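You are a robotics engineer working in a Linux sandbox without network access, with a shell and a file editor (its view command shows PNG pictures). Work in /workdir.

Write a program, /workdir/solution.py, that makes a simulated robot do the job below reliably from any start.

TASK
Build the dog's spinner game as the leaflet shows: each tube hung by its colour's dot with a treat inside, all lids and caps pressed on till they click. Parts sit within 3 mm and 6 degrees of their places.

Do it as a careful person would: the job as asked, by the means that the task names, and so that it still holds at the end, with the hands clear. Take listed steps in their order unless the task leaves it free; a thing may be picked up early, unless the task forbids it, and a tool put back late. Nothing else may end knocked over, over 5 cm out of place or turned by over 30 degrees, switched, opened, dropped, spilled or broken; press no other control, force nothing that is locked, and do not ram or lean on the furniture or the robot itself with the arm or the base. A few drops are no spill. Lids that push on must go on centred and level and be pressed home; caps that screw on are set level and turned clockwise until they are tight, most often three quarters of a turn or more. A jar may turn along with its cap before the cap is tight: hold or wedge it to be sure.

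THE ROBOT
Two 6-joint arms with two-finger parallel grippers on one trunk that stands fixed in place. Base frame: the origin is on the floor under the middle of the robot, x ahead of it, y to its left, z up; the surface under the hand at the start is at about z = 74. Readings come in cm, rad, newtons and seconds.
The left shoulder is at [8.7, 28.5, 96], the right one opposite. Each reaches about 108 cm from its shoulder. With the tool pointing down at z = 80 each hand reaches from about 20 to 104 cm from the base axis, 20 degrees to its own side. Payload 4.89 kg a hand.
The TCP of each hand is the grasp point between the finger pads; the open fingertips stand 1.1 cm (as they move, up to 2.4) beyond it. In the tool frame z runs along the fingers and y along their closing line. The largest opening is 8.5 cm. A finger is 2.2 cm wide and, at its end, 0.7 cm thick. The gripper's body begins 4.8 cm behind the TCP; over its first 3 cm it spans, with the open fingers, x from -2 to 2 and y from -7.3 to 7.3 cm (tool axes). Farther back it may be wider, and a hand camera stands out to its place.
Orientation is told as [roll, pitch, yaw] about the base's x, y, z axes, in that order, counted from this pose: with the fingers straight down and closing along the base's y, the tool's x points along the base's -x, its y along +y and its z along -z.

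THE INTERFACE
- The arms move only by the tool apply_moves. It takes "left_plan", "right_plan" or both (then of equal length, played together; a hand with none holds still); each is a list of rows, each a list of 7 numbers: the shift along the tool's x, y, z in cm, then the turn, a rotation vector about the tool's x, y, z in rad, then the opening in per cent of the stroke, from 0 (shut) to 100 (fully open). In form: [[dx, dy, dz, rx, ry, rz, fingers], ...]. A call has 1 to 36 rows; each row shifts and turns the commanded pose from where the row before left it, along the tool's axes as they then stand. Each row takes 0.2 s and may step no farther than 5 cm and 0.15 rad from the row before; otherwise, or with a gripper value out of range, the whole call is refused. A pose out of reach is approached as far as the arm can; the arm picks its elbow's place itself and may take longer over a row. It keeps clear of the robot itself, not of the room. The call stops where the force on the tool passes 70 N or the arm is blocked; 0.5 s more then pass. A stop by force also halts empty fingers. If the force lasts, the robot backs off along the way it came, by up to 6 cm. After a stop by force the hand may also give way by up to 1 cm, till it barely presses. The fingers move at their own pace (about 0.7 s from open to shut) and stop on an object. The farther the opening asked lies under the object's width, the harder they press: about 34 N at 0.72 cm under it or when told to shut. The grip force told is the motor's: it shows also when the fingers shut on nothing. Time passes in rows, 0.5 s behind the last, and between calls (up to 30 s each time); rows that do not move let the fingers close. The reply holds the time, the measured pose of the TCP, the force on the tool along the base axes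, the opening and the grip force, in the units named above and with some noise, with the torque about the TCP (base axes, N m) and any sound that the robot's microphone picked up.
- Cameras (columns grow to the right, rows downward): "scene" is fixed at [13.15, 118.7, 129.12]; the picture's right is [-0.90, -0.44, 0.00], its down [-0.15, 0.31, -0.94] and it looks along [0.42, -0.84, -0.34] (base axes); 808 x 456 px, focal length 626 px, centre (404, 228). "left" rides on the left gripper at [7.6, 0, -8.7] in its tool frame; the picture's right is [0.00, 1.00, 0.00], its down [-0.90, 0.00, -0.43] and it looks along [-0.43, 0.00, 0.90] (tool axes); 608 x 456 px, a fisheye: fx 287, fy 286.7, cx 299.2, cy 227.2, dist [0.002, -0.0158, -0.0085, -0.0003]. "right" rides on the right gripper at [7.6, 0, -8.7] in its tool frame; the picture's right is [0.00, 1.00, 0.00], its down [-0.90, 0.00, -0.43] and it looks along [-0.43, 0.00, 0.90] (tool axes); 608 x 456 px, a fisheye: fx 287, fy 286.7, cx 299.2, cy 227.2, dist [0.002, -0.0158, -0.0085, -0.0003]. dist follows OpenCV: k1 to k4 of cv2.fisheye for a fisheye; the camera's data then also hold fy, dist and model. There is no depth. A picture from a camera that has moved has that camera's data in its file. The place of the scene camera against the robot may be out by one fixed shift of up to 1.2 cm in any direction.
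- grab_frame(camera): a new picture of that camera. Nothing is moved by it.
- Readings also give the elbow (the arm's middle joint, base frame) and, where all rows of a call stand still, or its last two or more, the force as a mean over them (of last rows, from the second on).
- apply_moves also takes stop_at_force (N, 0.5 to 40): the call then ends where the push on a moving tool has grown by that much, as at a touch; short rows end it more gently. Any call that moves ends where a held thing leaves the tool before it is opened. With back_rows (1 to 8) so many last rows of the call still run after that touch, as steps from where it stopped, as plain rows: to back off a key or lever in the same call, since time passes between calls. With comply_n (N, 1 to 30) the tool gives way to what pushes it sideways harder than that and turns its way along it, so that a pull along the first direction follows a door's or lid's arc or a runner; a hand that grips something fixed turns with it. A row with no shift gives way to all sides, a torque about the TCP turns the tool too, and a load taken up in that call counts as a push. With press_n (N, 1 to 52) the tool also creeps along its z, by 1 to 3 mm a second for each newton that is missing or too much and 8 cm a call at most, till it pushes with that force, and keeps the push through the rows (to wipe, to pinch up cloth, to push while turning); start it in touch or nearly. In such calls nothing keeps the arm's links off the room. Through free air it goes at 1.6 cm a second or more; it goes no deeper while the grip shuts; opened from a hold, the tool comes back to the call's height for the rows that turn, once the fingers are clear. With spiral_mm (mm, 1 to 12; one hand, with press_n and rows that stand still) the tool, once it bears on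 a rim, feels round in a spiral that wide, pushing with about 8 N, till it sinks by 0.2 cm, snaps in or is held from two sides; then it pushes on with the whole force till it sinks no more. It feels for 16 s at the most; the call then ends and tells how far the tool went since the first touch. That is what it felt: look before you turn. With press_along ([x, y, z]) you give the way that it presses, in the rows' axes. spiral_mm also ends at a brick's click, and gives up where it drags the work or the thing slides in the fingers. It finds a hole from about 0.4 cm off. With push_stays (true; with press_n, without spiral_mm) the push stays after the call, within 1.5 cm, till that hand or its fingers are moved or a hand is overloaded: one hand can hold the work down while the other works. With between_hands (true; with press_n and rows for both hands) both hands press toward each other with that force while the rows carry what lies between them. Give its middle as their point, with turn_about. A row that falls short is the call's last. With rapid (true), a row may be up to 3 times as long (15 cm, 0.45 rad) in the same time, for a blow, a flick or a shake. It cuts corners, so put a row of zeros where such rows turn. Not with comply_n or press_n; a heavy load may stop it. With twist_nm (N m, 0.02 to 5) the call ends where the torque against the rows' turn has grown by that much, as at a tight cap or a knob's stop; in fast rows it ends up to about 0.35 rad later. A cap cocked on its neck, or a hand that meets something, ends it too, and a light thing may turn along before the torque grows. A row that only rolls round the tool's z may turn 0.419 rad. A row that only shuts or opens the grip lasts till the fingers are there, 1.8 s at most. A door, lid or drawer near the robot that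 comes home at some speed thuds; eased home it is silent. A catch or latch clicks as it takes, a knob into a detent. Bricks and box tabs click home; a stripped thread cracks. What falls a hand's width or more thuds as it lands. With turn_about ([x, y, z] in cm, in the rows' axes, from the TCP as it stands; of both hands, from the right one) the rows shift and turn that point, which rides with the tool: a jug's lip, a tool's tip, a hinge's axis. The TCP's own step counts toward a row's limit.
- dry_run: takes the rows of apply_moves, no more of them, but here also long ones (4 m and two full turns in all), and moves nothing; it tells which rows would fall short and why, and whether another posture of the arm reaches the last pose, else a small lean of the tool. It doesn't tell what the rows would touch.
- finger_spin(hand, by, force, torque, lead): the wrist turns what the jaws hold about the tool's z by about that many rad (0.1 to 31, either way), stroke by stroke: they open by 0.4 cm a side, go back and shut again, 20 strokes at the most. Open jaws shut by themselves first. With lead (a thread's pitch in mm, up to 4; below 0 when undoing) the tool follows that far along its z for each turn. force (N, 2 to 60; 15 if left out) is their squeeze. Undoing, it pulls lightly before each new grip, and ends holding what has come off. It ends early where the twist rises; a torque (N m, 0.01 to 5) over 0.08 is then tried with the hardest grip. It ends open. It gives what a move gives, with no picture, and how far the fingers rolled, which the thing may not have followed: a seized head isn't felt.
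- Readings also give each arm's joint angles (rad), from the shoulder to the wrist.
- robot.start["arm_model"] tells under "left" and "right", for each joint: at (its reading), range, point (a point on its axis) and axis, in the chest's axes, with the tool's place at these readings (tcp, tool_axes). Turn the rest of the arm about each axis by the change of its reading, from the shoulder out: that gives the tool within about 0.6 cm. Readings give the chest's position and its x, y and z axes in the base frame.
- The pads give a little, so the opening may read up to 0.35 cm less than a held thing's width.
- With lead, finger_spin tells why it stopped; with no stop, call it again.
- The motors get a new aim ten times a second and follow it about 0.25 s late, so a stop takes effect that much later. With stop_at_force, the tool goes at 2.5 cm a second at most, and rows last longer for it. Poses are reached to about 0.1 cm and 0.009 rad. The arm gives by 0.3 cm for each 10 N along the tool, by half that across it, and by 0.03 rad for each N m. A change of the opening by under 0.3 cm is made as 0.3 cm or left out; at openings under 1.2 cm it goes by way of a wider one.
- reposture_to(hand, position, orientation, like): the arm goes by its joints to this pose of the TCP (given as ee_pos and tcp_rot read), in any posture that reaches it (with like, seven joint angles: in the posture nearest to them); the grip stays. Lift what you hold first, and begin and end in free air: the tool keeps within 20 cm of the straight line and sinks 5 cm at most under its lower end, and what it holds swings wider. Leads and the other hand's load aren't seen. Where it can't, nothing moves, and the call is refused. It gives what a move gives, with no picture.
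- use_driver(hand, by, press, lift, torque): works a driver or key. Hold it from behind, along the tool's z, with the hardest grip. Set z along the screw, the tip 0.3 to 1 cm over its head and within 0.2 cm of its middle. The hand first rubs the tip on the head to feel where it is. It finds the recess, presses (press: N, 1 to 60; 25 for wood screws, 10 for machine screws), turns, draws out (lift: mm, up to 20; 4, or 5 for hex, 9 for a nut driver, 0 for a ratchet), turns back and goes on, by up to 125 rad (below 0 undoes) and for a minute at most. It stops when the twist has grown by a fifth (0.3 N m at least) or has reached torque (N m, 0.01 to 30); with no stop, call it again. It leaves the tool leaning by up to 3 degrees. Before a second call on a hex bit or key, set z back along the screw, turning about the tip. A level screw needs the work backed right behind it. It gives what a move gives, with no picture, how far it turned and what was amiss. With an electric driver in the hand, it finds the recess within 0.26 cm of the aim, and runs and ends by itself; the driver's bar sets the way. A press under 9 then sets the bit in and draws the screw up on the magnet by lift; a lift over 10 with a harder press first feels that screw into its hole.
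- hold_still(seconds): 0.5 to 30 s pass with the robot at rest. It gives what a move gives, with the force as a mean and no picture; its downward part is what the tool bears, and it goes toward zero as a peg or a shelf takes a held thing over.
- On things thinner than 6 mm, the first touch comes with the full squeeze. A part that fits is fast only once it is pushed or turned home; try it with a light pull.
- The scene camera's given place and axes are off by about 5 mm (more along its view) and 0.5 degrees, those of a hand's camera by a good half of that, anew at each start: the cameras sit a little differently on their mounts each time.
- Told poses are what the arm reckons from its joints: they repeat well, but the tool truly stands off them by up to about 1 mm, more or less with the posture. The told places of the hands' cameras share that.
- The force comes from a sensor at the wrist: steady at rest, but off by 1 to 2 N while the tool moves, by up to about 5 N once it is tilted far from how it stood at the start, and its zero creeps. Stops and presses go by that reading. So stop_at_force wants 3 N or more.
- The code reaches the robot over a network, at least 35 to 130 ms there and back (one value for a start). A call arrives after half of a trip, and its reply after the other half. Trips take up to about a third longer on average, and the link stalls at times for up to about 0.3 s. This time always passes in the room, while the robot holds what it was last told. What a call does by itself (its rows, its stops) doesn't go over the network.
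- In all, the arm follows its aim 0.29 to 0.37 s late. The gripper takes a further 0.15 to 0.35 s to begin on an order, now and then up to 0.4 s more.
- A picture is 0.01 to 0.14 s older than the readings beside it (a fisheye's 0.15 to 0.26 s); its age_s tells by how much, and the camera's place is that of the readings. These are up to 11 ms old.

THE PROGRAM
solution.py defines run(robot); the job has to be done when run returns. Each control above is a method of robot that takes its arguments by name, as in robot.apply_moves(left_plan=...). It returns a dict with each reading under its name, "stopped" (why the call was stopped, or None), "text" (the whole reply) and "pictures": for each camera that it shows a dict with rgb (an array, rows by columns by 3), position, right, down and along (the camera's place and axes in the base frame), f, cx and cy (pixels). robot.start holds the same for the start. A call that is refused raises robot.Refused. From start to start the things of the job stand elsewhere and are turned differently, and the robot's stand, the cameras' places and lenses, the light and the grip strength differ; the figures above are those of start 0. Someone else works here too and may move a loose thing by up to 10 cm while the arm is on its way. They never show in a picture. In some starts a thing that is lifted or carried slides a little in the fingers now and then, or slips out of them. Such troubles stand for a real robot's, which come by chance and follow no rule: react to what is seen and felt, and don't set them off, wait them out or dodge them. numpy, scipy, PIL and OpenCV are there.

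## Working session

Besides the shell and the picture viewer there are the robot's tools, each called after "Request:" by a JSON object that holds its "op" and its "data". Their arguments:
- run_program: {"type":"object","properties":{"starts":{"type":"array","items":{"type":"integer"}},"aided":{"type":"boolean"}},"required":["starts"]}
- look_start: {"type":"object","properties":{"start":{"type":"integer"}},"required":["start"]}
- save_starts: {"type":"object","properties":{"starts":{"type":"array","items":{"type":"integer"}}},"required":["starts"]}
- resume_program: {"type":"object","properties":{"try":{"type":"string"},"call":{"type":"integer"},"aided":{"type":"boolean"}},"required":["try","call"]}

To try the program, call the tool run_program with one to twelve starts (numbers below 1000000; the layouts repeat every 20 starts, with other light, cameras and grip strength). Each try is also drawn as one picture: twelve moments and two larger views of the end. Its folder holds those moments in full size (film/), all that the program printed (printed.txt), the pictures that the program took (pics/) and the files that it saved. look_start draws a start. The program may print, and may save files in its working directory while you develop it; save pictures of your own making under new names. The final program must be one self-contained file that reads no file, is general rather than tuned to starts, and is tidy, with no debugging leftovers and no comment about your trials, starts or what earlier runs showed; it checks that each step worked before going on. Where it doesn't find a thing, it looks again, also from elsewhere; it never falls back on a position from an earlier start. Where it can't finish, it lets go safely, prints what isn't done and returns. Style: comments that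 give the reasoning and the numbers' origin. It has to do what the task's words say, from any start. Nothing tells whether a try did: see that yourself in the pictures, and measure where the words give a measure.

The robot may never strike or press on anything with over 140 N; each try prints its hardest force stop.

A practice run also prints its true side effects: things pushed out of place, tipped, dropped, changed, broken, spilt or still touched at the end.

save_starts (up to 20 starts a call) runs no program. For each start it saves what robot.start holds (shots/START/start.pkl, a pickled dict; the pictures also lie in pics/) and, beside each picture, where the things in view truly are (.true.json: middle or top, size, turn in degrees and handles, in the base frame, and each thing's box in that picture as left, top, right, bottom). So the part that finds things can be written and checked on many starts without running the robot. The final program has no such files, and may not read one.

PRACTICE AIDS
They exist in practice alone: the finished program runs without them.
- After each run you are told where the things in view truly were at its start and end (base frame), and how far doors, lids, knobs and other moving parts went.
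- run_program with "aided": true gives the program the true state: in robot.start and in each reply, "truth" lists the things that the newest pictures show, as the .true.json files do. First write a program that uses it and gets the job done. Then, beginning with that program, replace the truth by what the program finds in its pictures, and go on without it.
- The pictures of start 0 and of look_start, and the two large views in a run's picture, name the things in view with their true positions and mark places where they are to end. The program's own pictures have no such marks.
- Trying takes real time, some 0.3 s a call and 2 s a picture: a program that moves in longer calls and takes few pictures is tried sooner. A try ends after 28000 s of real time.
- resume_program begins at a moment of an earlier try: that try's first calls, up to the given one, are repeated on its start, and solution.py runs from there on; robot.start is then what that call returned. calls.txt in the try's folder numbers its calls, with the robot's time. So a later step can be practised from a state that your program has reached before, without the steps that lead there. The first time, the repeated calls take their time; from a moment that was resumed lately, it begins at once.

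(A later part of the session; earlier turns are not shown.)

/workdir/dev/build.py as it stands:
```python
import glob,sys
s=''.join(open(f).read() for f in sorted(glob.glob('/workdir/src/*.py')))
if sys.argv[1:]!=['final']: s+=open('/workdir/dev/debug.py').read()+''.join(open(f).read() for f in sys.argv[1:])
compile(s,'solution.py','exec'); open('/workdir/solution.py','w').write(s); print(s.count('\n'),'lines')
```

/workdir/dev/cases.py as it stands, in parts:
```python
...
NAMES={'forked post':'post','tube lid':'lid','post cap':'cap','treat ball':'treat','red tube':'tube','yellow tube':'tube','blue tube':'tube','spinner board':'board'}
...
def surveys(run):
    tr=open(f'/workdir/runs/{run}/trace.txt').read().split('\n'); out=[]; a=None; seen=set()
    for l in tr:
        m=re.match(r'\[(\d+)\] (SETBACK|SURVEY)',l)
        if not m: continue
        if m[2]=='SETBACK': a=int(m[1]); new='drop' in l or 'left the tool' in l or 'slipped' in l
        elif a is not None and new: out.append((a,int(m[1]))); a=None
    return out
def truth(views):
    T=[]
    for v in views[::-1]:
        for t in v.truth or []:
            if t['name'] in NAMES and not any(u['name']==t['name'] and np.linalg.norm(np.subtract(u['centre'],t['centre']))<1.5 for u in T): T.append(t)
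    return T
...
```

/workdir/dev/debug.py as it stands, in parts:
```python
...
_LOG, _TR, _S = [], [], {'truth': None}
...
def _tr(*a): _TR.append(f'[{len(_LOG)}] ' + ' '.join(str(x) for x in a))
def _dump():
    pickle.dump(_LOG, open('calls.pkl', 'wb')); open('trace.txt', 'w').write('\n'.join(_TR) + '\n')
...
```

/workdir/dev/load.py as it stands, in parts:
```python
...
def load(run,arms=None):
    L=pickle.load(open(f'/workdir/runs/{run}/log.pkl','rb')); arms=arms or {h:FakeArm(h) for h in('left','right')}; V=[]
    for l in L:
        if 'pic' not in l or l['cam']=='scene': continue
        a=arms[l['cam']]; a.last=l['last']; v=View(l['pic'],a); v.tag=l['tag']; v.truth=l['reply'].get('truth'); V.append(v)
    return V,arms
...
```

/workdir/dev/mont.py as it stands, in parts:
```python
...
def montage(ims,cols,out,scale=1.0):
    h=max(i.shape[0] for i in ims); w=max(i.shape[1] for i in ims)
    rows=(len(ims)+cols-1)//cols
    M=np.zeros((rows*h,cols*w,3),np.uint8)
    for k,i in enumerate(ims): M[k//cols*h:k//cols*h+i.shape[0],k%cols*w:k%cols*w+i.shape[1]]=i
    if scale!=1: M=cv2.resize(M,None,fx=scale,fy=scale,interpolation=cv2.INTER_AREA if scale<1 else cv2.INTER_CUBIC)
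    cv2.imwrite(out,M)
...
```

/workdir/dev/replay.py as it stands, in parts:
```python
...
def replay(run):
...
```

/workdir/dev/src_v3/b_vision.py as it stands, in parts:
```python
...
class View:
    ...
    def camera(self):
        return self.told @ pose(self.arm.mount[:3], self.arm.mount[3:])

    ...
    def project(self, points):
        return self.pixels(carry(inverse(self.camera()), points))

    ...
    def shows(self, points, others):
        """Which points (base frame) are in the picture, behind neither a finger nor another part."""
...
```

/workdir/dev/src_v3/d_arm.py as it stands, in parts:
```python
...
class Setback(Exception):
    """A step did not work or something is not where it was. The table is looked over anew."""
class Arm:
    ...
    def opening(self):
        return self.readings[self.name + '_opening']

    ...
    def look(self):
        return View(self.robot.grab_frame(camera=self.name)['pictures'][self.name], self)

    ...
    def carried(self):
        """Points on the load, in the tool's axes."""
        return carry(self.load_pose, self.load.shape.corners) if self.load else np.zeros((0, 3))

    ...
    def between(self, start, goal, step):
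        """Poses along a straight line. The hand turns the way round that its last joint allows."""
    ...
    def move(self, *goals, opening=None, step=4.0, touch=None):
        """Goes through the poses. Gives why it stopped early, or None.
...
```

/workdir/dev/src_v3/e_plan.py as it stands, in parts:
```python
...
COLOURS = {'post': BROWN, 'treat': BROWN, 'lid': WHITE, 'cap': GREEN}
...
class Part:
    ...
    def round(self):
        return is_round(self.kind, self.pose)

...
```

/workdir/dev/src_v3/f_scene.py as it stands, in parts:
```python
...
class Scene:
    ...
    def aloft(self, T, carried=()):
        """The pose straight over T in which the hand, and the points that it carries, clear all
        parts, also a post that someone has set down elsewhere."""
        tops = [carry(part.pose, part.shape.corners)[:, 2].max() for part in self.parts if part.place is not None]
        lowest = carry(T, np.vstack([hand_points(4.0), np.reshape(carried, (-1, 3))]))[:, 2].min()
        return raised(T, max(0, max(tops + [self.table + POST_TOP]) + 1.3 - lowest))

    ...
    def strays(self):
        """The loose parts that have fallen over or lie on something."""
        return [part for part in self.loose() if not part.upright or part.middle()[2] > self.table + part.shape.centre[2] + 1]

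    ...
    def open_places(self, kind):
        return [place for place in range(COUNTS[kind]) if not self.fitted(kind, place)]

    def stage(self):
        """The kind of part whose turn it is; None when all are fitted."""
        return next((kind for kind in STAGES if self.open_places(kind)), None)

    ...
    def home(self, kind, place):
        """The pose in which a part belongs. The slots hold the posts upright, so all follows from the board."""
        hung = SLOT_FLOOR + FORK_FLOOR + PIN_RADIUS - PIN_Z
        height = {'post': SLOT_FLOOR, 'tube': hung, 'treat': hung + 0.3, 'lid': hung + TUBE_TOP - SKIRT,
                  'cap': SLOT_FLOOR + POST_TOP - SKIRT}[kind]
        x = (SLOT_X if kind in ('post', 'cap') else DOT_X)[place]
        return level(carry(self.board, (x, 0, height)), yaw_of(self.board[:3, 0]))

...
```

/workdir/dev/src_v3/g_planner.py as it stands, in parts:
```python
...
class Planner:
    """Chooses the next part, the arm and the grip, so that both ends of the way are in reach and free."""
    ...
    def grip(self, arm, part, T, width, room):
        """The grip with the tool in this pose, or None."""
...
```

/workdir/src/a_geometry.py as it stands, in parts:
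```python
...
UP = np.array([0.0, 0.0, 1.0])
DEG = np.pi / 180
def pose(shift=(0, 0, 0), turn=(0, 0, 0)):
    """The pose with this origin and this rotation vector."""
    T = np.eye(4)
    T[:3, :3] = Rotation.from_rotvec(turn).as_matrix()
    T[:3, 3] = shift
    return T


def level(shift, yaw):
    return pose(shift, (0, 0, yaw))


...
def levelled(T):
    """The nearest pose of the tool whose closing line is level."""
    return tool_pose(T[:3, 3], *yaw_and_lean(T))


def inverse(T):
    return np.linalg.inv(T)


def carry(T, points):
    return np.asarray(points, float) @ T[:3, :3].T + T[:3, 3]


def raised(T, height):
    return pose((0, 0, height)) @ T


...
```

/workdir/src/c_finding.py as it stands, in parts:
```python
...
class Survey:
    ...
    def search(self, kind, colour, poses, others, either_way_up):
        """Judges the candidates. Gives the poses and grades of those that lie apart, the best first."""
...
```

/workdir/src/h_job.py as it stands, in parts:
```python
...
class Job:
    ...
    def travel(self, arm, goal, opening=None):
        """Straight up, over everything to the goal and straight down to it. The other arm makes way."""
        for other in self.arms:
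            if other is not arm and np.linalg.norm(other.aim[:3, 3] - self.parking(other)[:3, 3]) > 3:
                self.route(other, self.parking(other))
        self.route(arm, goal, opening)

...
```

View /workdir/v/m.png

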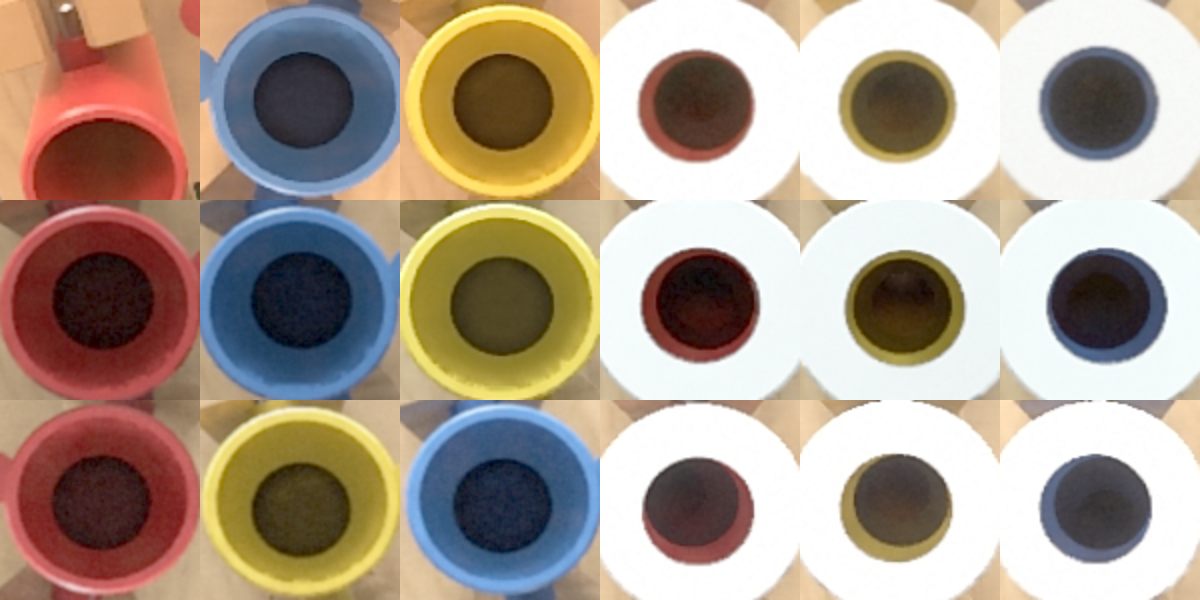

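```bash
cd /workdir && cat > dev/drop2.py <<'E'


# ---- practice rig: lets go of lids and caps (and the last treat) in mid-air to exercise the recovery
_rng = np.random.default_rng()
_inst = Job.install
def _drop_install(j, plan):
    arm, part = plan.grip.arm, plan.grip.part
    if (part.kind in ('lid', 'cap') or part.kind == 'treat' and len(j.scene.open_places('treat')) < 3) and not _S.get('dropped'):
        _S['dropped'] = True
        a, b = j.scene.aloft(arm.aim, arm.carried()), j.scene.aloft(plan.tool, arm.carried())
        share = min(1, _rng.uniform(0.1, 1.15))
        way = arm.between(a, b, 0.3); T = way[int(share * (len(way) - 1))]
        j.travel(arm, T)
        tilt = _rng.normal(0, 6 * DEG, 3) * [1, 1, 0]
        arm.move(arm.aim @ pose(turn=tilt))
        w = arm.opening(); arm.move(opening=w + 1.0); heard = arm.heard; arm.move(raised(levelled(arm.aim), 3))
        _tr('DROPPED', part.kind, 'share', round(float(share), 2), T[:3, 3], heard)
        raise Setback('test drop')
    _inst(j, plan); _S['dropped'] = False
Job.install = _drop_install
_next = Planner.next_plan
def _next_or_skip(p):
    try: return _next(p)
    except Setback:
        s = p.scene; k = s.stage(); place = s.open_places(k)[0]; _tr('SKIP', k, place); _dump()
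        s.parts = [q for q in s.parts if q not in s.strays()] + [Part(k, COLOURS[k], s.home(k, place), place, True)]; _S['dropped'] = False
        if s.stage() is None: raise
        return _next_or_skip(p)
Planner.next_plan = _next_or_skip
E
python3 dev/build.py dev/drop2.py
```

```text
2040 lines
```

Request:
{"op": "run_program", "data": {"starts": [40,42,43,46], "aided": true}}

```text
start 40: the program ran to its end; ended at 1924 s after 1003 calls; force stops 0; side effects: none; picture: runs/038_start40/film.png
truly, at the start (base frame, cm): spinner board middle [72.8, 5.4, 75.3], turned -94.0 degrees; forked post middle [57.3, -16.5, 79.6], turned -88.0 degrees; forked post middle [80.1, -42.0, 79.6], turned -4.0 degrees; forked post middle [76.9, -30.9, 79.6], turned 133.0 degrees; forked post middle [57.2, -25.3, 79.6], turned -9.0 degrees; red tube middle [73.4, -21.1, 78.6], turned 23.0 degrees; treat ball middle [88.4, -0.9, 75.1], turned 159.0 degrees; yellow tube middle [86.0, -20.9, 78.6], turned 90.0 degrees; treat ball middle [54.1, 30.1, 75.1], turned -176.0 degrees; blue tube middle [63.7, -17.1, 78.6], turned 97.0 degrees; treat ball middle [59.8, 12.0, 75.1], turned -76.0 degrees; post cap middle [81.7, 32.5, 74.8], turned 71.0 degrees; post cap middle [83.6, 26.4, 74.8], turned -123.0 degrees; post cap middle [72.3, 25.5, 74.8], turned -76.0 degrees; post cap middle [64.4, 29.2, 74.8], turned -64.0 degrees; tube lid middle [61.3, 39.2, 74.7], turned -6.0 degrees
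truly, at the end (base frame, cm): 
Looking again: test drop
Looking again: test drop
Looking again: test drop
Looking again: test drop
Looking again: test drop
Looking again: test drop
Looking again: test drop
Looking again: test drop
Done.

start 42: the program ran to its end; ended at 1817 s after 1004 calls; force stops 0; side effects: none; picture: runs/038_start42/film.png
truly, at the start (base frame, cm): spinner board middle [63.2, 5.6, 75.3], turned -93.0 degrees; forked post middle [75.3, -31.5, 79.6], turned 24.0 degrees; forked post middle [65.5, -29.8, 79.6], turned 106.0 degrees; forked post middle [46.4, -27.5, 79.6], turned 106.0 degrees; forked post middle [64.7, -42.2, 79.6], turned -144.0 degrees; red tube middle [64.7, -21.4, 78.6], turned -115.0 degrees; treat ball middle [44.6, 9.5, 75.1], turned -126.0 degrees; yellow tube middle [76.6, 0.2, 78.6], turned -136.0 degrees; treat ball middle [52.5, 33.0, 75.1], turned -165.0 degrees; blue tube middle [56.1, -25.8, 78.6], turned -117.0 degrees; treat ball middle [48.8, 17.2, 75.1], turned 137.0 degrees; post cap middle [75.3, 22.1, 74.8], turned -101.0 degrees; post cap middle [72.7, 30.9, 74.8], turned -24.0 degrees; post cap middle [51.6, 25.6, 74.8], turned 87.0 degrees; post cap middle [60.2, 30.4, 74.8], turned -37.0 degrees; tube lid middle [44.6, 38.3, 74.7], turned -97.0 degrees
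truly, at the end (base frame, cm): 
Looking again: test drop
Looking again: test drop
Looking again: test drop
Looking again: test drop
Looking again: the fingers met something on the way to the cap
Looking again: test drop
Looking again: the fingers met something on the way to the cap
Looking again: the fingers met something on the way to the cap
Looking again: the fingers met something on the way to the cap
Looking again: the fingers met something on the way to the cap
Looking again: the fingers met something on the way to the cap
Looking again: the fingers met something on the way to the cap
Looking again: the fingers met something on the way to the cap
Looking again: the fingers met something on the way to the cap
Looking again: the fingers met something on the way to the cap
Not done: cap 2 is not in its place; cap 4 is not in its place

start 43: the program ran to its end; ended at 2086 s after 1158 calls; force stops 0; side effects: none; picture: runs/038_start43/film.png
truly, at the start (base frame, cm): spinner board middle [79.9, 9.3, 75.3], turned -93.0 degrees; forked post middle [70.7, -30.2, 79.6], turned 63.0 degrees; forked post middle [59.6, -20.7, 79.6], turned -175.0 degrees; forked post middle [62.1, -30.0, 79.6], turned -73.0 degrees; forked post middle [76.6, -24.6, 79.6], turned -115.0 degrees; red tube middle [68.4, -14.0, 78.6], turned -98.0 degrees; treat ball middle [62.6, 22.7, 75.1], turned 34.0 degrees; yellow tube middle [81.2, -14.5, 78.6], turned -147.0 degrees; treat ball middle [51.3, 9.9, 75.1], turned -65.0 degrees; blue tube middle [57.1, -13.3, 78.6], turned 162.0 degrees; treat ball middle [89.6, -12.0, 75.1], turned 31.0 degrees; post cap middle [84.9, 30.3, 74.8], turned 47.0 degrees; post cap middle [75.3, 31.6, 74.8], turned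 -96.0 degrees; post cap middle [63.2, 28.5, 74.8], turned 87.0 degrees; post cap middle [57.8, 39.8, 74.8], turned -103.0 degrees; tube lid middle [59.7, 48.1, 74.7], turned 80.0 degrees
truly, at the end (base frame, cm): spinner board middle [79.7, 9.3, 75.3], turned -92.0 degrees; forked post middle [79.2, -2.4, 80.6], turned 87.0 degrees; forked post middle [80.3, 20.9, 80.6], turned -92.0 degrees; forked post middle [80.0, 13.2, 80.6], turned -92.0 degrees; forked post middle [79.6, 5.4, 80.6], turned -93.0 degrees; red tube middle [80.2, 17.0, 83.0], turned -93.0 degrees; treat ball middle [79.4, 9.8, 79.9], turned -44.0 degrees; yellow tube middle [79.8, 9.4, 83.0], turned -93.0 degrees; blue tube middle [79.4, 1.4, 83.0], turned 87.0 degrees; treat ball middle [80.4, 9.0, 81.7], turned 32.0 degrees; post cap middle [85.1, 30.2, 74.8], turned 47.0 degrees; post cap middle [80.0, 13.2, 86.0], turned 88.0 degrees; post cap middle [79.2, 6.2, 87.4], turned 88.0 degrees; post cap middle [80.3, 20.9, 86.0], turned 88.0 degrees; tube lid middle [72.1, 24.5, 76.1], turned 151.0 degrees; tube lid middle [79.9, 9.4, 87.3], turned -169.0 degrees
Looking again: test drop
Looking again: test drop
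Looking again: the fingers met something on the way to the lid
Looking again: test drop
Looking again: test drop
Looking again: test drop
Looking again: the cap is not between the fingers
Looking again: the cap is not where it was
Looking again: test drop
Looking again: the cap does not go in
Looking again: the cap does not go in
Looking again: the cap does not go in
Looking again: the cap does not go in
Not done: cap 3 is not in its place; cap 4 is not in its place

start 46: the program ran to its end; ended at 1255 s after 717 calls; force stops 0; side effects: none; picture: runs/038_start46/film.png
truly, at the start (base frame, cm): spinner board middle [70.0, -0.2, 75.3], turned -90.0 degrees; forked post middle [54.4, -41.2, 79.6], turned -165.0 degrees; forked post middle [82.1, -36.8, 79.6], turned -17.0 degrees; forked post middle [81.8, -45.2, 79.6], turned 63.0 degrees; forked post middle [61.7, -37.8, 79.6], turned -2.0 degrees; red tube middle [64.9, -27.6, 78.6], turned -61.0 degrees; treat ball middle [53.1, 22.9, 75.1], turned -156.0 degrees; yellow tube middle [75.1, -27.2, 78.6], turned -126.0 degrees; treat ball middle [51.9, 13.0, 75.1], turned -4.0 degrees; blue tube middle [50.4, -25.0, 78.6], turned -131.0 degrees; treat ball middle [58.8, -9.6, 75.1], turned 38.0 degrees; post cap middle [81.3, 22.3, 74.8], turned 154.0 degrees; post cap middle [71.3, 28.0, 74.8], turned 178.0 degrees; post cap middle [70.3, 20.6, 74.8], turned -64.0 degrees; post cap middle [59.8, 26.5, 74.8], turned -119.0 degrees; tube lid middle [51.5, 33.7, 74.7], turned 29.0 degrees
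truly, at the end (base frame, cm): spinner board middle [70.0, -0.3, 75.3], turned -90.0 degrees; forked post middle [70.0, -4.2, 80.6], turned -90.0 degrees; forked post middle [70.0, 11.4, 80.6], turned -90.0 degrees; forked post middle [70.0, 3.7, 80.6], turned 90.0 degrees; forked post middle [70.0, -11.9, 80.6], turned -90.0 degrees; red tube middle [70.1, 7.6, 83.0], turned -90.0 degrees; yellow tube middle [70.0, -0.1, 83.0], turned -90.0 degrees; blue tube middle [70.0, -8.1, 83.0], turned -90.0 degrees; post cap middle [81.5, 22.2, 74.8], turned 150.0 degrees; post cap middle [71.3, 28.0, 74.8], turned 178.0 degrees; post cap middle [70.3, 20.6, 74.8], turned -64.0 degrees; post cap middle [59.8, 26.5, 74.8], turned -119.0 degrees; tube lid middle [70.0, 7.6, 87.3], turned 104.0 degrees; tube lid middle [72.9, 32.2, 75.5], turned 141.0 degrees; tube lid middle [70.0, -0.1, 87.3], turned 104.0 degrees; purple button base middle [58.6, -53.7, 75.0], turned -90.0 degrees
Looking again: test drop
Looking again: test drop
Looking again: test drop
Looking again: test drop
Looking again: the lid is not where it was
Looking again: the lid is not between the fingers
Looking again: the lid is not between the fingers
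Looking again: the lid is not between the fingers
Looking again: the lid is not between the fingers
Looking again: the lid is not between the fingers
Not done: lid 3 is not in its place; cap 1 is not in its place; cap 2 is not in its place; cap 3 is not in its place; cap 4 is not in its place
```

```bash
cd /workdir && for s in 40 42 43 46; do echo == $s; grep -E "DROPPED|SKIP|SETBACK|SET DOWN|SURVEY|CRASH|PRESS" runs/038_start$s/trace.txt | grep -v "test drop" | sed -E 's/table .*missing/missing/; s/\] \[\(.*//' | cut -c1-110 | tr '\n' ';' | sed 's/SURVEY missing \[;/ok;/g'; echo; done
```

```text
== 40
[45] ok;[190] DROPPED treat share 0.94 [71.61  6.58 91.76] ;[223] ok;[234] SET DOWN [57.2  14.4  74.04] 1.0;[271] DROPPED treat share 0.13 [85.79 -1.26 91.82] thud;[304] ok;[342] DROPPED lid share 0.4 [71.4  31.96 91.59] thud;[375] ok;[429] DROPPED lid share 0.77 [75.52 12.95 91.79] ;[507] SURVEY missing [('lid', 2, 1);[541] SETBACK no lid is seen where it can be taken;[541] SKIP lid 2;[552] DROPPED cap share 0.29 [67.09 25.44 91.75] thud;[585] ok;[617] DROPPED cap share 0.79 [74.77 13.98 91.72] ;[688] ok;[695] SET DOWN [62.45 29.95 76.5 ] 0.0;[708] SET DOWN [61.6  30.   74.05] 1.0;[745] DROPPED cap share 0.38 [72.45 16.66 91.71] ;[784] ok;[790] SET DOWN [58.05 38.01 76.5 ] 0.0;[803] SET DOWN [58.   38.   74.05] 1.0;[816] SET DOWN [70.35 37.2  75.3 ] -0.0;[829] SET DOWN [71.25 37.23 75.3 ] 0.0;[842] SET DOWN [72.05 37.23 75.3 ] 0.0;[855] SET DOWN [72.85 37.23 75.3 ] 0.0;[868] SET DOWN [73.65 37.23 75.3 ] 0.0;[881] SET DOWN [74.45 37.23 75.3 ] -0.0;[894] SET DOWN [57.2  27.2  74.05] 1.0;[933] DROPPED cap share 0.24 [61.5  27.11 91.78] thud;[966] ok;[972] SET DOWN [58.   23.2  74.05] 1.0;
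== 42
[45] ok;[208] DROPPED treat share 1.0 [63.24  5.68 91.85] thud;[309] SURVEY missing [('treat', 3, 1);[325] SETBACK no treat is seen where it can be taken;[325] SKIP treat 2;[346] DROPPED lid share 0.85 [60.73 17.28 91.56] ;[425] SURVEY missing [('lid', 2, 1);[474] DROPPED lid share 0.44 [63.98 24.8  91.79] thud;[553] SURVEY missing [('lid', 2, 2);[553] SETBACK no lid is seen where it can be taken;[553] SKIP lid 1;[553] SETBACK no lid is seen where it can be taken;[553] SKIP lid 2;[564] DROPPED cap share 0.51 [68.15 23.96 91.81] thud;[597] ok;[621] SETBACK the fingers met something on the way to the cap;[648] ok;[659] DROPPED cap share 0.49 [57.47 17.71 91.77] thud;[692] ok;[695] SETBACK the fingers met something on the way to the cap;[728] ok;[731] SETBACK the fingers met something on the way to the cap;[764] ok;[767] SETBACK the fingers met something on the way to the cap;[800] ok;[821] SETBACK the fingers met something on the way to the cap;[854] ok;[857] SETBACK the fingers met something on the way to the cap;[890] ok;[893] SETBACK the fingers met something on the way to the cap;[926] ok;[929] SETBACK the fingers met something on the way to the cap;[962] ok;[965] SETBACK the fingers met something on the way to the cap;[998] ok;[1001] SETBACK the fingers met something on the way to the cap;
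== 43
[45] ok;[189] DROPPED treat share 1.0 [79.72  9.26 91.8 ] thud;[268] SURVEY missing [('treat', 3, 1);[285] SETBACK no treat is seen where it can be taken;[285] SKIP treat 2;[307] DROPPED lid share 0.29 [65.69 38.98 91.5 ] ;[340] ok;[374] SETBACK the fingers met something on the way to the lid;[407] ok;[427] DROPPED lid share 0.45 [71.7  23.93 91.75] thud;[510] SURVEY missing [('lid', 2, 1);[545] SETBACK no lid is seen where it can be taken;[545] SKIP lid 2;[556] DROPPED cap share 0.93 [78.66 22.33 91.7 ] thud;[589] ok;[621] DROPPED cap share 0.13 [65.6  26.31 91.72] thud;[654] ok;[661] SET DOWN [57.2  17.2  74.01] 1.0;[673] SETBACK the cap is not between the fingers;[700] ok;[723] SETBACK the cap is not where it was;[755] ok;[763] SET DOWN [ 57.6  -16.4   74.01] 1.0;[782] DROPPED cap share 0.98 [79.13  4.96 91.73] ;[847] SURVEY missing [('cap', 7, 1);[870] SETBACK the cap does not go in;[941] SURVEY missing [('cap', 7, 1);[963] SETBACK the cap does not go in;[1038] SURVEY missing [('cap', 7, 1);[1060] SETBACK the cap does not go in;[1129] SURVEY missing [('cap', 7, 1);[1151] SETBACK the cap does not go in;
== 46
[45] ok;[188] DROPPED treat share 0.66 [63.78  4.4  91.75] thud;[221] ok;[230] SET DOWN [54.    8.4  74.03] 1.0;[269] DROPPED treat share 0.93 [69.22 -8.12 91.82] thud;[368] SURVEY missing [('treat', 3, 1);[368] SETBACK no treat is seen where it can be taken;[368] SKIP treat 2;[389] DROPPED lid share 0.3 [79.13 25.5  91.4 ] thud;[422] ok;[476] DROPPED lid share 0.26 [67.04 26.23 91.91] thud;[522] ok;[560] SETBACK the lid is not where it was;[586] ok;[590] SETBACK the lid is not between the fingers;[617] ok;[621] SETBACK the lid is not between the fingers;[648] ok;[652] SETBACK the lid is not between the fingers;[679] ok;[683] SETBACK the lid is not between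 the fingers;[710] ok;[714] SETBACK the lid is not between the fingers;
```

```bash
cd /workdir && cat > dev/drops.py <<'E'
from cases import *
for run in sys.argv[1:]:
    L=pickle.load(open(f'/workdir/runs/{run}/calls.pkl','rb')); tr=open(f'/workdir/runs/{run}/trace.txt').read()
    class X: pass
    def tt(a,b):
        vs=[]
        for n in range(a,b):
            if L[n][0]=='grab_frame': x=X(); x.truth=L[n][2].get('truth'); vs.append(x)
        return truth(vs)
    for m in re.finditer(r'\[(\d+)\] DROPPED (\w+).*?\[(.*?)\](?:.*?\n)+?\[(\d+)\] SURVEY',tr):
        a,b=int(m[1]),int(m[4]); before=tt(0,a-10); after=tt(a,b)
        new=[t for t in after if NAMES[t['name']]==m[2] and not any(u['name']==t['name'] and np.linalg.norm(np.subtract(u['centre'],t['centre']))<.5 for u in before)]
        B=[t for t in after if 'board' in t['name']][0]; Bi=inverse(level((*B['centre'][:2],74),B['yaw']*DEG))
        print(run[-2:],a,b,m[2],[(t['centre'],'rel',carry(Bi,t['centre']).round(1).tolist(),'tilt',t['tilt']) for t in new if abs(t['centre'][2]-{'lid':87.3,'cap':86,'treat':0}[m[2]])>.05])
E
python3 dev/drops.py 038_start40 038_start42 038_start43 038_start46
```

```text
40 190 223 treat [([67.8, 14.3, 77.7], 'rel', [-9.0, -5.3, 3.7], 'tilt', 112)]
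40 271 304 treat [([85.8, -0.5, 75.1], 'rel', [4.8, 13.5, 1.1], 'tilt', 77)]
40 342 375 lid [([68.8, 31.5, 74.7], 'rel', [-26.3, -5.2, 0.7], 'tilt', 0), ([84.9, 39.3, 74.7], 'rel', [-34.9, 10.5, 0.7], 'tilt', 0)]
40 429 507 lid []Traceback (most recent call last):
  File "/workdir/dev/drops.py", line 13, in <module>
    B=[t for t in after if 'board' in t['name']][0]; Bi=inverse(level((*B['centre'][:2],74),B['yaw']*DEG))
      ~~~~~~~~~~~~~~~~~~~~~~~~~~~~~~~~~~~~~~~~~~^^^
IndexError: list index out of range
```

```bash
cd /workdir && sed -i "s/B=\[t for t in after if/B=[t for t in after+before if/" dev/drops.py && python3 dev/drops.py 038_start40 038_start42 038_start43 038_start46 | tail -n +5 | cut -c1-220; python3 - <<'E'
import pickle
L=pickle.load(open('/workdir/runs/038_start40/calls.pkl','rb'))
print([(n+1,len(L[n][2].get('truth') or [])) for n in range(425,470) if L[n][0]=='grab_frame'])
E
```

```text
40 552 585 cap []
40 617 688 cap []
40 745 784 cap []
40 933 966 cap [([64.0, 22.1, 74.8], 'rel', [-16.6, -9.5, 0.8], 'tilt', 0)]
42 208 309 treat [([63.5, 5.6, 79.9], 'rel', [-0.0, 0.3, 5.9], 'tilt', 17)]
42 346 425 lid [([54.8, 18.3, 76.0], 'rel', [-12.2, -9.1, 2.0], 'tilt', 143)]
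42 474 553 lid [([59.4, 25.6, 74.7], 'rel', [-19.8, -4.8, 0.7], 'tilt', 180)]
42 564 597 cap [([75.7, 21.8, 74.8], 'rel', [-16.8, 11.6, 0.8], 'tilt', 0), ([70.2, 34.7, 74.8], 'rel', [-29.4, 5.5, 0.8], 'tilt', 0)]
42 659 692 cap []
43 189 268 treat [([79.6, 9.4, 79.9], 'rel', [-0.1, -0.1, 5.9], 'tilt', 21)]
43 307 340 lid [([65.0, 36.2, 74.7], 'rel', [-26.4, -15.6, 0.7], 'tilt', 0)]
43 427 510 lid [([72.1, 24.5, 76.1], 'rel', [-14.9, -8.1, 2.1], 'tilt', 40), ([71.1, 37.0, 74.7], 'rel', [-27.4, -9.6, 0.7], 'tilt', 0)]
43 556 589 cap [([83.8, 41.1, 74.8], 'rel', [-31.9, 3.0, 0.8], 'tilt', 0)]
43 621 654 cap []
43 782 847 cap [([79.2, 6.1, 87.5], 'rel', [3.2, -0.4, 13.5], 'tilt', 94)]
46 188 221 treat [([63.7, 4.4, 77.7], 'rel', [-4.7, -6.3, 3.7], 'tilt', 10)]
46 269 368 treat [([70.2, -7.6, 79.9], 'rel', [7.3, 0.2, 5.9], 'tilt', 32)]
46 389 422 lid []
46 476 522 lid [([72.9, 32.2, 75.5], 'rel', [-32.5, 2.9, 1.5], 'tilt', 22)]
[(433, 16), (435, 16), (437, 0), (439, 16), (441, 16), (443, 16), (446, 16), (448, 16), (450, 16), (452, 16), (454, 16), (456, 16), (458, 16), (460, 16), (462, 16), (464, 16), (466, 16), (468, 16)]
```

```bash
cd /workdir && cat > dev/crops.py <<'E'
"""crops.py RUN a b x y z [half] ... -> nearest views' crops around a point"""
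from cases import *
def crops(run,a,b,c,k=4,half=60,V=None):
    V=V or replay(run)[0]; c=np.array(c,float); vs=[v for n,v in V.items() if a<n<=b and v.shows(c[None],[])[0]]
    ims=[]
    for v in sorted(vs,key=lambda v:np.linalg.norm(v.camera()[:3,3]-c))[:k]:
        im=cv2.resize(cv2.getRectSubPix(v.rgb[...,::-1].copy(),(2*half,2*half),tuple(map(float,v.project(c)))),(250,250)); cv2.putText(im,f'{run[-2:]}/{v.n}',(3,16),0,.55,(0,255,255),2); ims.append(im)
    return ims+[np.zeros((250,250,3),np.uint8)]*(k-len(ims))
E
cat > /tmp/c.py <<'E'
import sys; sys.path.insert(0,'/workdir/dev')
from crops import *
V={s:replay(f'038_start{s}')[0] for s in(40,42,43,46)}; ims=[]
for s,a,b,c,h in((40,429,507,(75,12,84),110),(42,346,425,(54.8,18.3,76),50),(42,474,553,(59.4,25.6,75),50),(43,427,510,(72.1,24.5,76),50),(46,476,590,(72.9,32.2,75.5),90),(42,659,700,(57.5,19,76),90),(43,782,847,(79.2,6.1,87),110),(40,745,784,(73,19,77),110)):
    ims+=crops(f'038_start{s}',a,b,c,3,h,V[s])
montage(ims,6,'/workdir/v/m.png',1)
E
python3 /tmp/c.py
```

```text
(no output)
```

View /workdir/v/m.png

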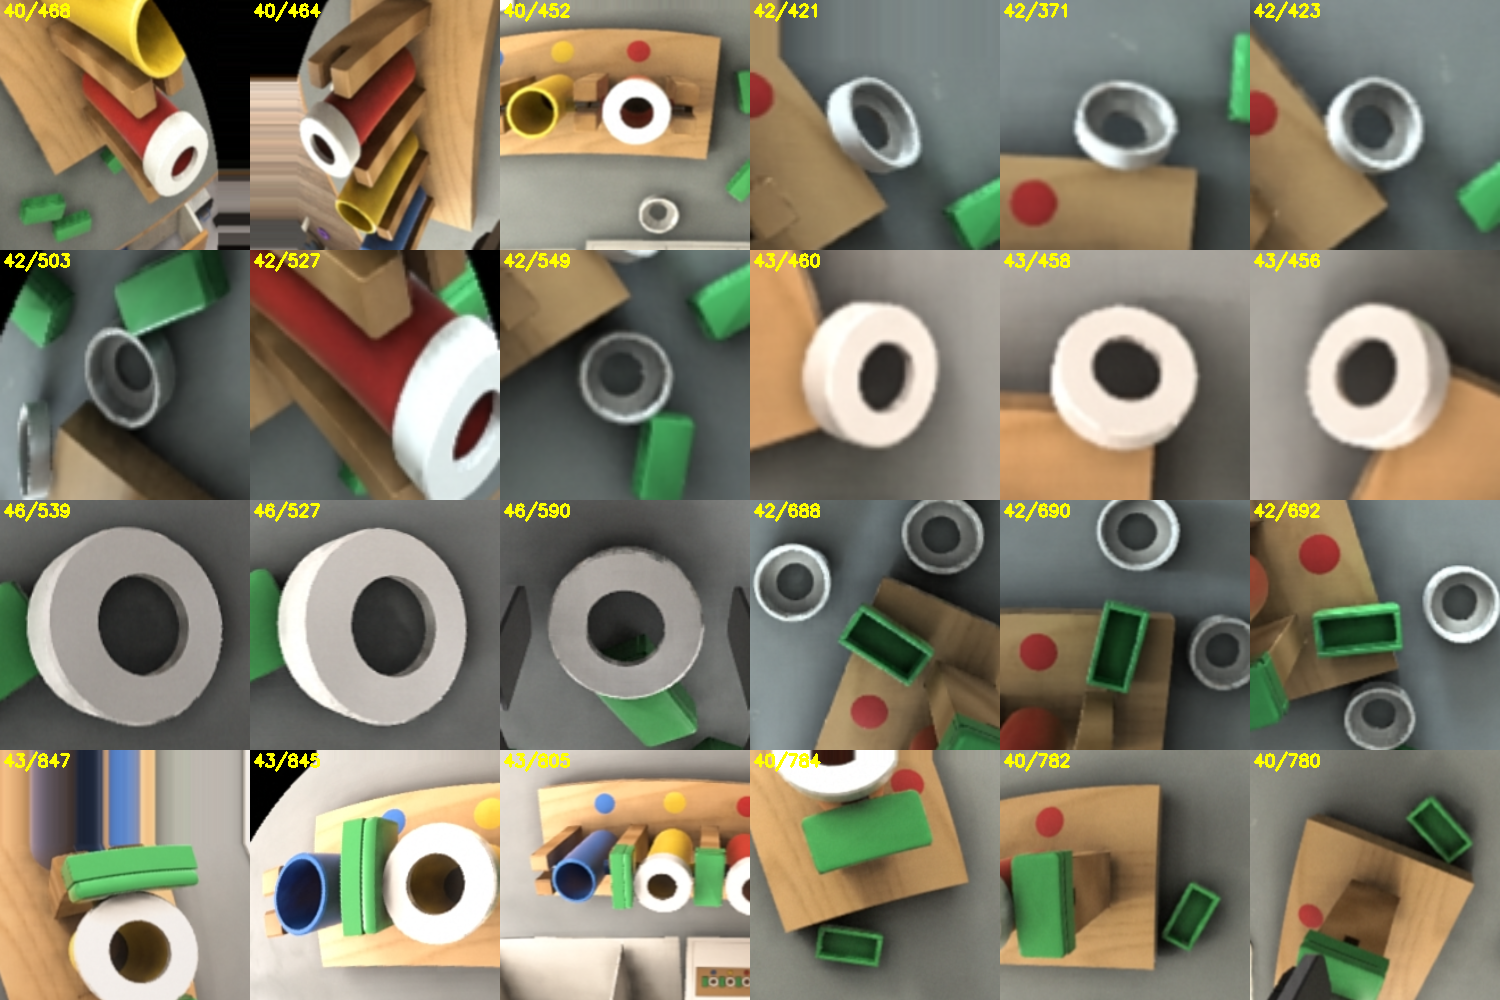

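```bash
cd /workdir && show(){ awk -F'[][]' -v a=$2 -v b=$3 '$2>=a && $2<=b' runs/038_start$1/trace.txt | grep -vE "  board |gone\?|CLOSE|SURVEY" | cut -c1-175; echo; }; show 42 616 622; show 42 692 696; show 42 728 732;  show 42 764 768;  show 40 784 845 | grep -vE "move|load"; show 43 370 375; show 43 654 674 | grep -v load; show 43 719 724
```

```text
[618] PICK cap left [60.14 30.69 74.09] up 1.0 yaw/lean [-42.   0.] w 4.9 6.9 cost 0.1
[620]    measure cap 0.91 at [60.19 30.78 74.94] tilt 0.0 | err [0.09 0.08 0.14] tt 0 yaw -0.3
[621]    move l z 77.02 miss [-0.06  0.03 -0.5 ] F [0.1 0.  2.3] op 6.97 0.2  TOUCH
[621] SETBACK the fingers met something on the way to the cap

[692]    search cap [([58.4, 18.4, 77.2], 0.2, 0.78), ([56.1, -67.9, 75.3], 0.0, 0.32)]
[692] PICK cap left [60.14 30.75 74.09] up 1.0 yaw/lean [139.   0.] w 4.9 6.9 cost 0.2
[694]    measure cap 0.6 at [59.81 31.12 74.94] tilt 0.0
[695]    move l z 77.06 miss [ 0.05 -0.01 -0.54] F [-0.4  0.1  1.6] op 6.97 0.5  TOUCH
[695] SETBACK the fingers met something on the way to the cap

[728]    search cap [([58.4, 18.4, 77.2], 0.1, 0.71), ([55.5, -66.5, 76.2], 0.1, 0.34)]
[728] PICK cap left [60.15 30.75 74.09] up 1.0 yaw/lean [-42.   0.] w 4.9 6.9 cost 4.1
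[730]    measure cap 0.76 at [60.2  30.77 74.94] tilt 0.0
[731]    move l z 77.03 miss [ 0.    0.02 -0.51] F [ 0.1 -0.4  2. ] op 6.97 0.2  TOUCH
[731] SETBACK the fingers met something on the way to the cap

[764]    search cap [([58.4, 18.4, 77.2], 0.1, 0.7), ([56.1, -68.6, 74.9], 1.0, 0.4)]
[764] PICK cap left [60.14 30.75 74.09] up 1.0 yaw/lean [138.   0.] w 4.9 6.9 cost 4.2
[766]    measure cap 0.8 at [60.19 30.83 74.94] tilt 0.0
[767]    move l z 77.04 miss [-0.04 -0.07 -0.52] F [-0.2  0.1  2.3] op 6.97 0.2  TOUCH
[767] SETBACK the fingers met something on the way to the cap

[784]    search cap [([52.8, 39.7, 74.9], -1.0, 0.71), ([76.6, 23.6, 74.9], -1.0, 0.66), ([66.2, -68.6, 74.9], 1.0, 0.31)]
[784] PICK cap left [52.78 39.68 75.75] up -1.0 yaw/lean [31. 35.] w 2.5 4.5 cost 4.5
[786]    measure cap 0.65 at [52.75 39.68 74.9 ] tilt 180.0
[788]    measure cap 0.71 at [52.76 39.77 74.86] tilt 180.0
[790] SET DOWN [58.05 38.01 76.5 ] 0.0
[796] PICK cap left [58.07 38.04 76.5 ] up -0.0 yaw/lean [ 1. 35.] w 2.5 4.5 cost 4.5
[799]    measure cap 0.67 at [57.19 38.05 76.5 ] tilt 90.0
[801]    measure cap 0.72 at [57.36 38.06 76.45] tilt 90.0
[803] SET DOWN [58.   38.   74.05] 1.0
[809] PICK cap left [76.56 23.61 75.75] up -1.0 yaw/lean [-118.   45.] w 4.9 6.9 cost 11.5
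[812]    measure cap 0.7 at [76.62 23.62 74.9 ] tilt 180.0
[814]    measure cap 0.63 at [76.58 23.56 74.83] tilt 180.0
[816] SET DOWN [70.35 37.2  75.3 ] -0.0
[822] PICK cap left [70.33 37.15 75.3 ] up 0.0 yaw/lean [-28.   0.] w 4.9 6.9 cost 0.0
[825]    measure cap 0.89 at [69.48 37.5  75.3 ] tilt 90.0 | err [0.08 0.1  0.1 ] tt 90 yaw -0.1
[827]    measure cap 0.72 at [69.49 37.54 75.27] tilt 90.0 | err [0.09 0.14 0.07] tt 90 yaw -0.5
[829] SET DOWN [71.25 37.23 75.3 ] 0.0
[835] PICK cap left [71.17 37.22 75.3 ] up -0.0 yaw/lean [2. 0.] w 4.9 6.9 cost 0.0
[838]    measure cap 0.9 at [70.33 37.11 75.3 ] tilt 90.0 | err [0.03 0.11 0.1 ] tt 90 yaw -72.7
[840]    measure cap 0.85 at [70.32 37.19 75.27] tilt 90.0 | err [0.02 0.19 0.07] tt 90 yaw -72.8
[842] SET DOWN [72.05 37.23 75.3 ] 0.0

[371] PICK lid left [68.68 42.09 74.01] up 1.0 yaw/lean [45.  0.] w 4.9 6.9 cost 0.1
[373]    measure lid 0.84 at [68.72 42.12 74.71] tilt 0.0
[374]    move l z 77.06 miss [ 0.03 -0.03 -0.62] F [ 0.29 -0.51  7.75] op 6.87 0.1  TOUCH
[374] SETBACK the fingers met something on the way to the lid

[654]    search cap [([63.8, 23.8, 74.5], 0.2, 0.77), ([66.0, -63.5, 74.9], 1.0, 0.33)]
[654] PICK cap right [63.81 24.66 74.38] up 0.18 yaw/lean [92. 26.] w 4.9 6.9 cost 3.9
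[657]    measure cap 0.61 at [63.81 24.14 74.53] tilt 79.9
[658]    move r z 76.9 miss [-0.08 -0.04 -0.14] F [-0.94  1.26 -0.53] op 6.93 0.1  
[659]    measure cap 0.66 at [63.82 24.12 74.51] tilt 79.9
[660]    move r z 76.92 miss [-0.09 -0.05 -0.16] F [-0.99  1.16 -0.32] op 4.92 42.6  
[661] SET DOWN [57.2  17.2  74.01] 1.0
[666]    move r z 76.74 miss [ 0.71  0.06 -0.52] F [-0.6  0.8  0.1] op 4.92 42.1  TOUCH
[667]    move r z 76.74 miss [-0.   -0.01 -0.01] F [-0.55  0.45 -0.38] op 6.0 0.0  
[667] PICK cap left [57.25 17.23 74.01] up 1.0 yaw/lean [-57.   0.] w 4.9 6.9 cost 0.1
[671]    measure cap 0.69 at [57.61 16.79 74.86] tilt 0.0 | err [ 0.01  0.19 -0.34] tt 90 yaw 0.2
[672]    move l z 76.41 miss [-0.04  0.17  0.03] F [ 1.09 -0.14 -0.79] op 6.93 0.2  
[673]    measure cap 0.39 at [57.39 17.1  74.85] tilt 0.0 | err [-0.21  0.5  -0.35] tt 90 yaw -0.0
[673] SETBACK the cap is not between the fingers

[721] PICK cap left [57.81 16.29 74.01] up 1.0 yaw/lean [122.   0.] w 4.9 6.9 cost 0.2
[723]    measure cap 0.49 at [57.6  16.49 74.86] tilt 0.0 | err [ 0.   -0.11 -0.34] tt 90 yaw -0.5
[723] SETBACK the cap is not where it was
```

```bash
cd /workdir && cat > /tmp/t.py <<'E'
import sys; sys.path.insert(0,'/workdir/dev')
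from cases import *
ims=[]
for run in ('038_start40','038_start42','038_start43','038_start46','032_start41','032_start45'):
    V,_,_=replay(run); tr=open(f'/workdir/runs/{run}/trace.txt').read(); a=int(re.search(r'\[(\d+)\] INSTALL treat',tr)[1]); got={}
    for n,v in V.items():
        if n<a: continue
        eye=v.camera()[:3,3]
        for t in v.truth or []:
            if t['name'].endswith(' tube') and t['centre'][2]>82:
                c=np.array(t['centre']); off=np.linalg.norm((eye-c)[:2])/(eye[2]-83)
                lid=any('lid' in u['name'] and np.linalg.norm(np.subtract(u['centre'],c)[:2])<2.5 for u in v.truth)
                tre=any('treat' in u['name'] and np.linalg.norm(np.subtract(u['centre'],c))<4 for u in v.truth)
                if off<.17 and not lid and tre and v.shows(c[None]+4.6*UP,[])[0]: got.setdefault(t['name'],[]).append((off*5+eye[2]/20,n,c))
    for k in got:
        _,n,c=min(got[k]); v=V[n]; h=int(287*2.6/(v.camera()[2,3]-87.6))
        im=cv2.getRectSubPix(v.rgb[...,::-1].copy(),(2*h,2*h),tuple(map(float,v.project(c+2*UP))))
        im=cv2.resize((255*(im/255.)**.55).astype(np.uint8),(200,200)); cv2.putText(im,f'{run[-2:]}/{n}',(3,16),0,.5,(0,255,255),1); ims.append(im)
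montage(ims,6,'/workdir/v/m.png',1)
E
python3 /tmp/t.py
```

```text
Traceback (most recent call last):
  File "/tmp/t.py", line 17, in <module>
    im=cv2.getRectSubPix(v.rgb[...,::-1].copy(),(2*h,2*h),tuple(map(float,v.project(c+2*UP))))
cv2.error: OpenCV(4.12.0) /io/opencv/modules/core/src/matrix.cpp:246: error: (-215:Assertion failed) s >= 0 in function 'setSize'
```

View /workdir/v/m.png

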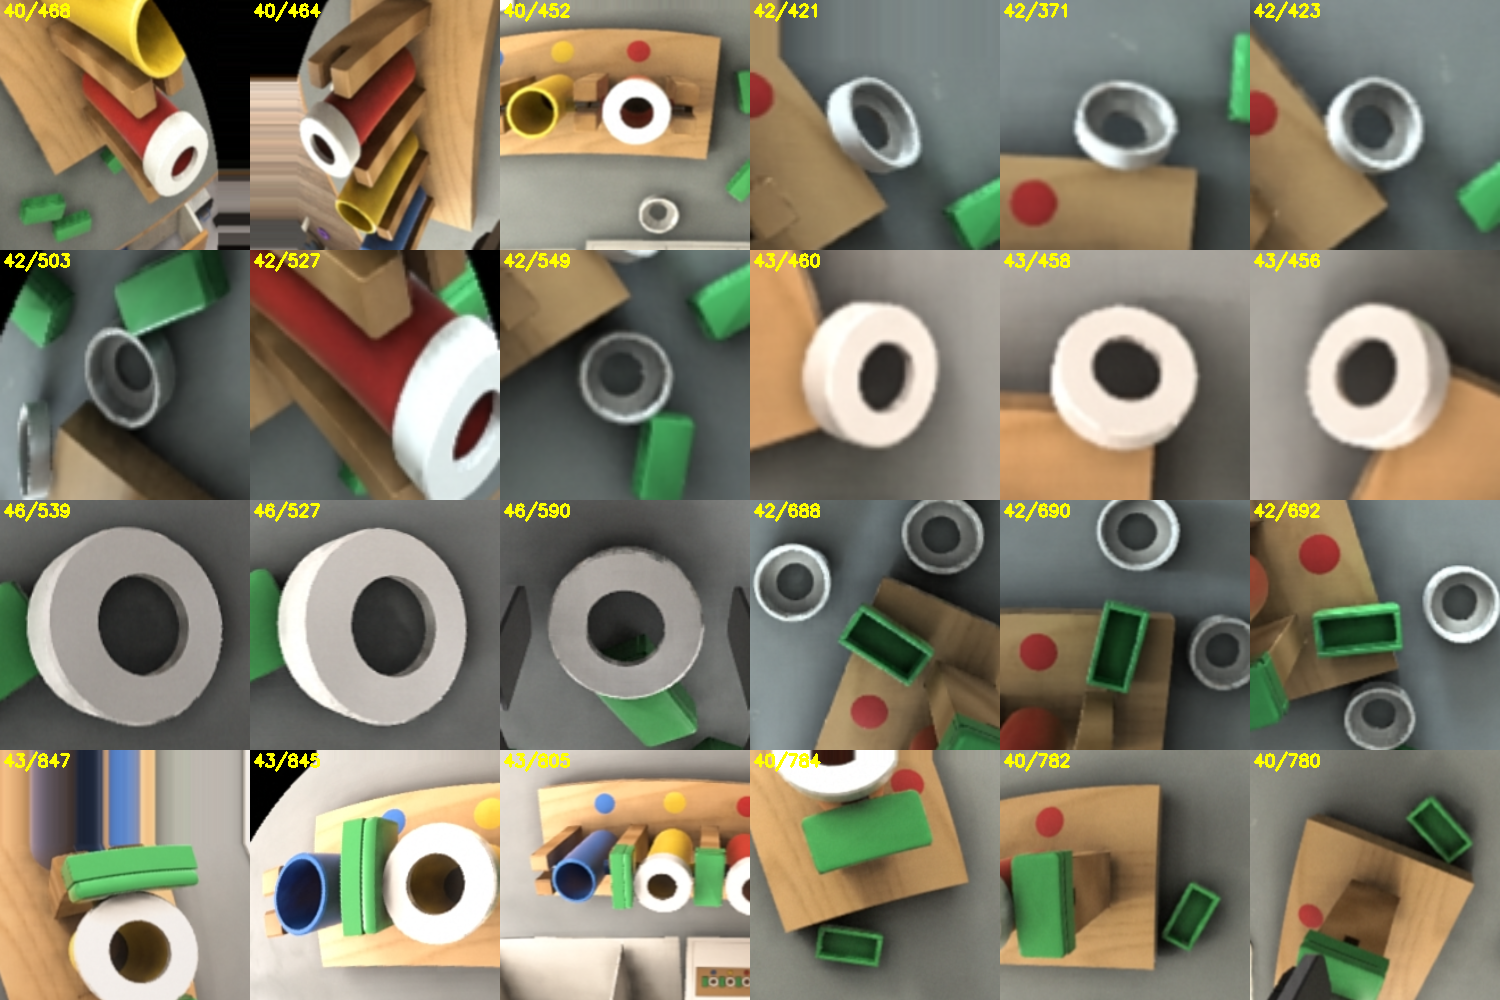

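```bash
cd /workdir && sed -i 's/if off<.17 and/if 0<=off<.17 and eye[2]>92 and/' /tmp/t.py && python3 /tmp/t.py
```

```text
(no output)
```

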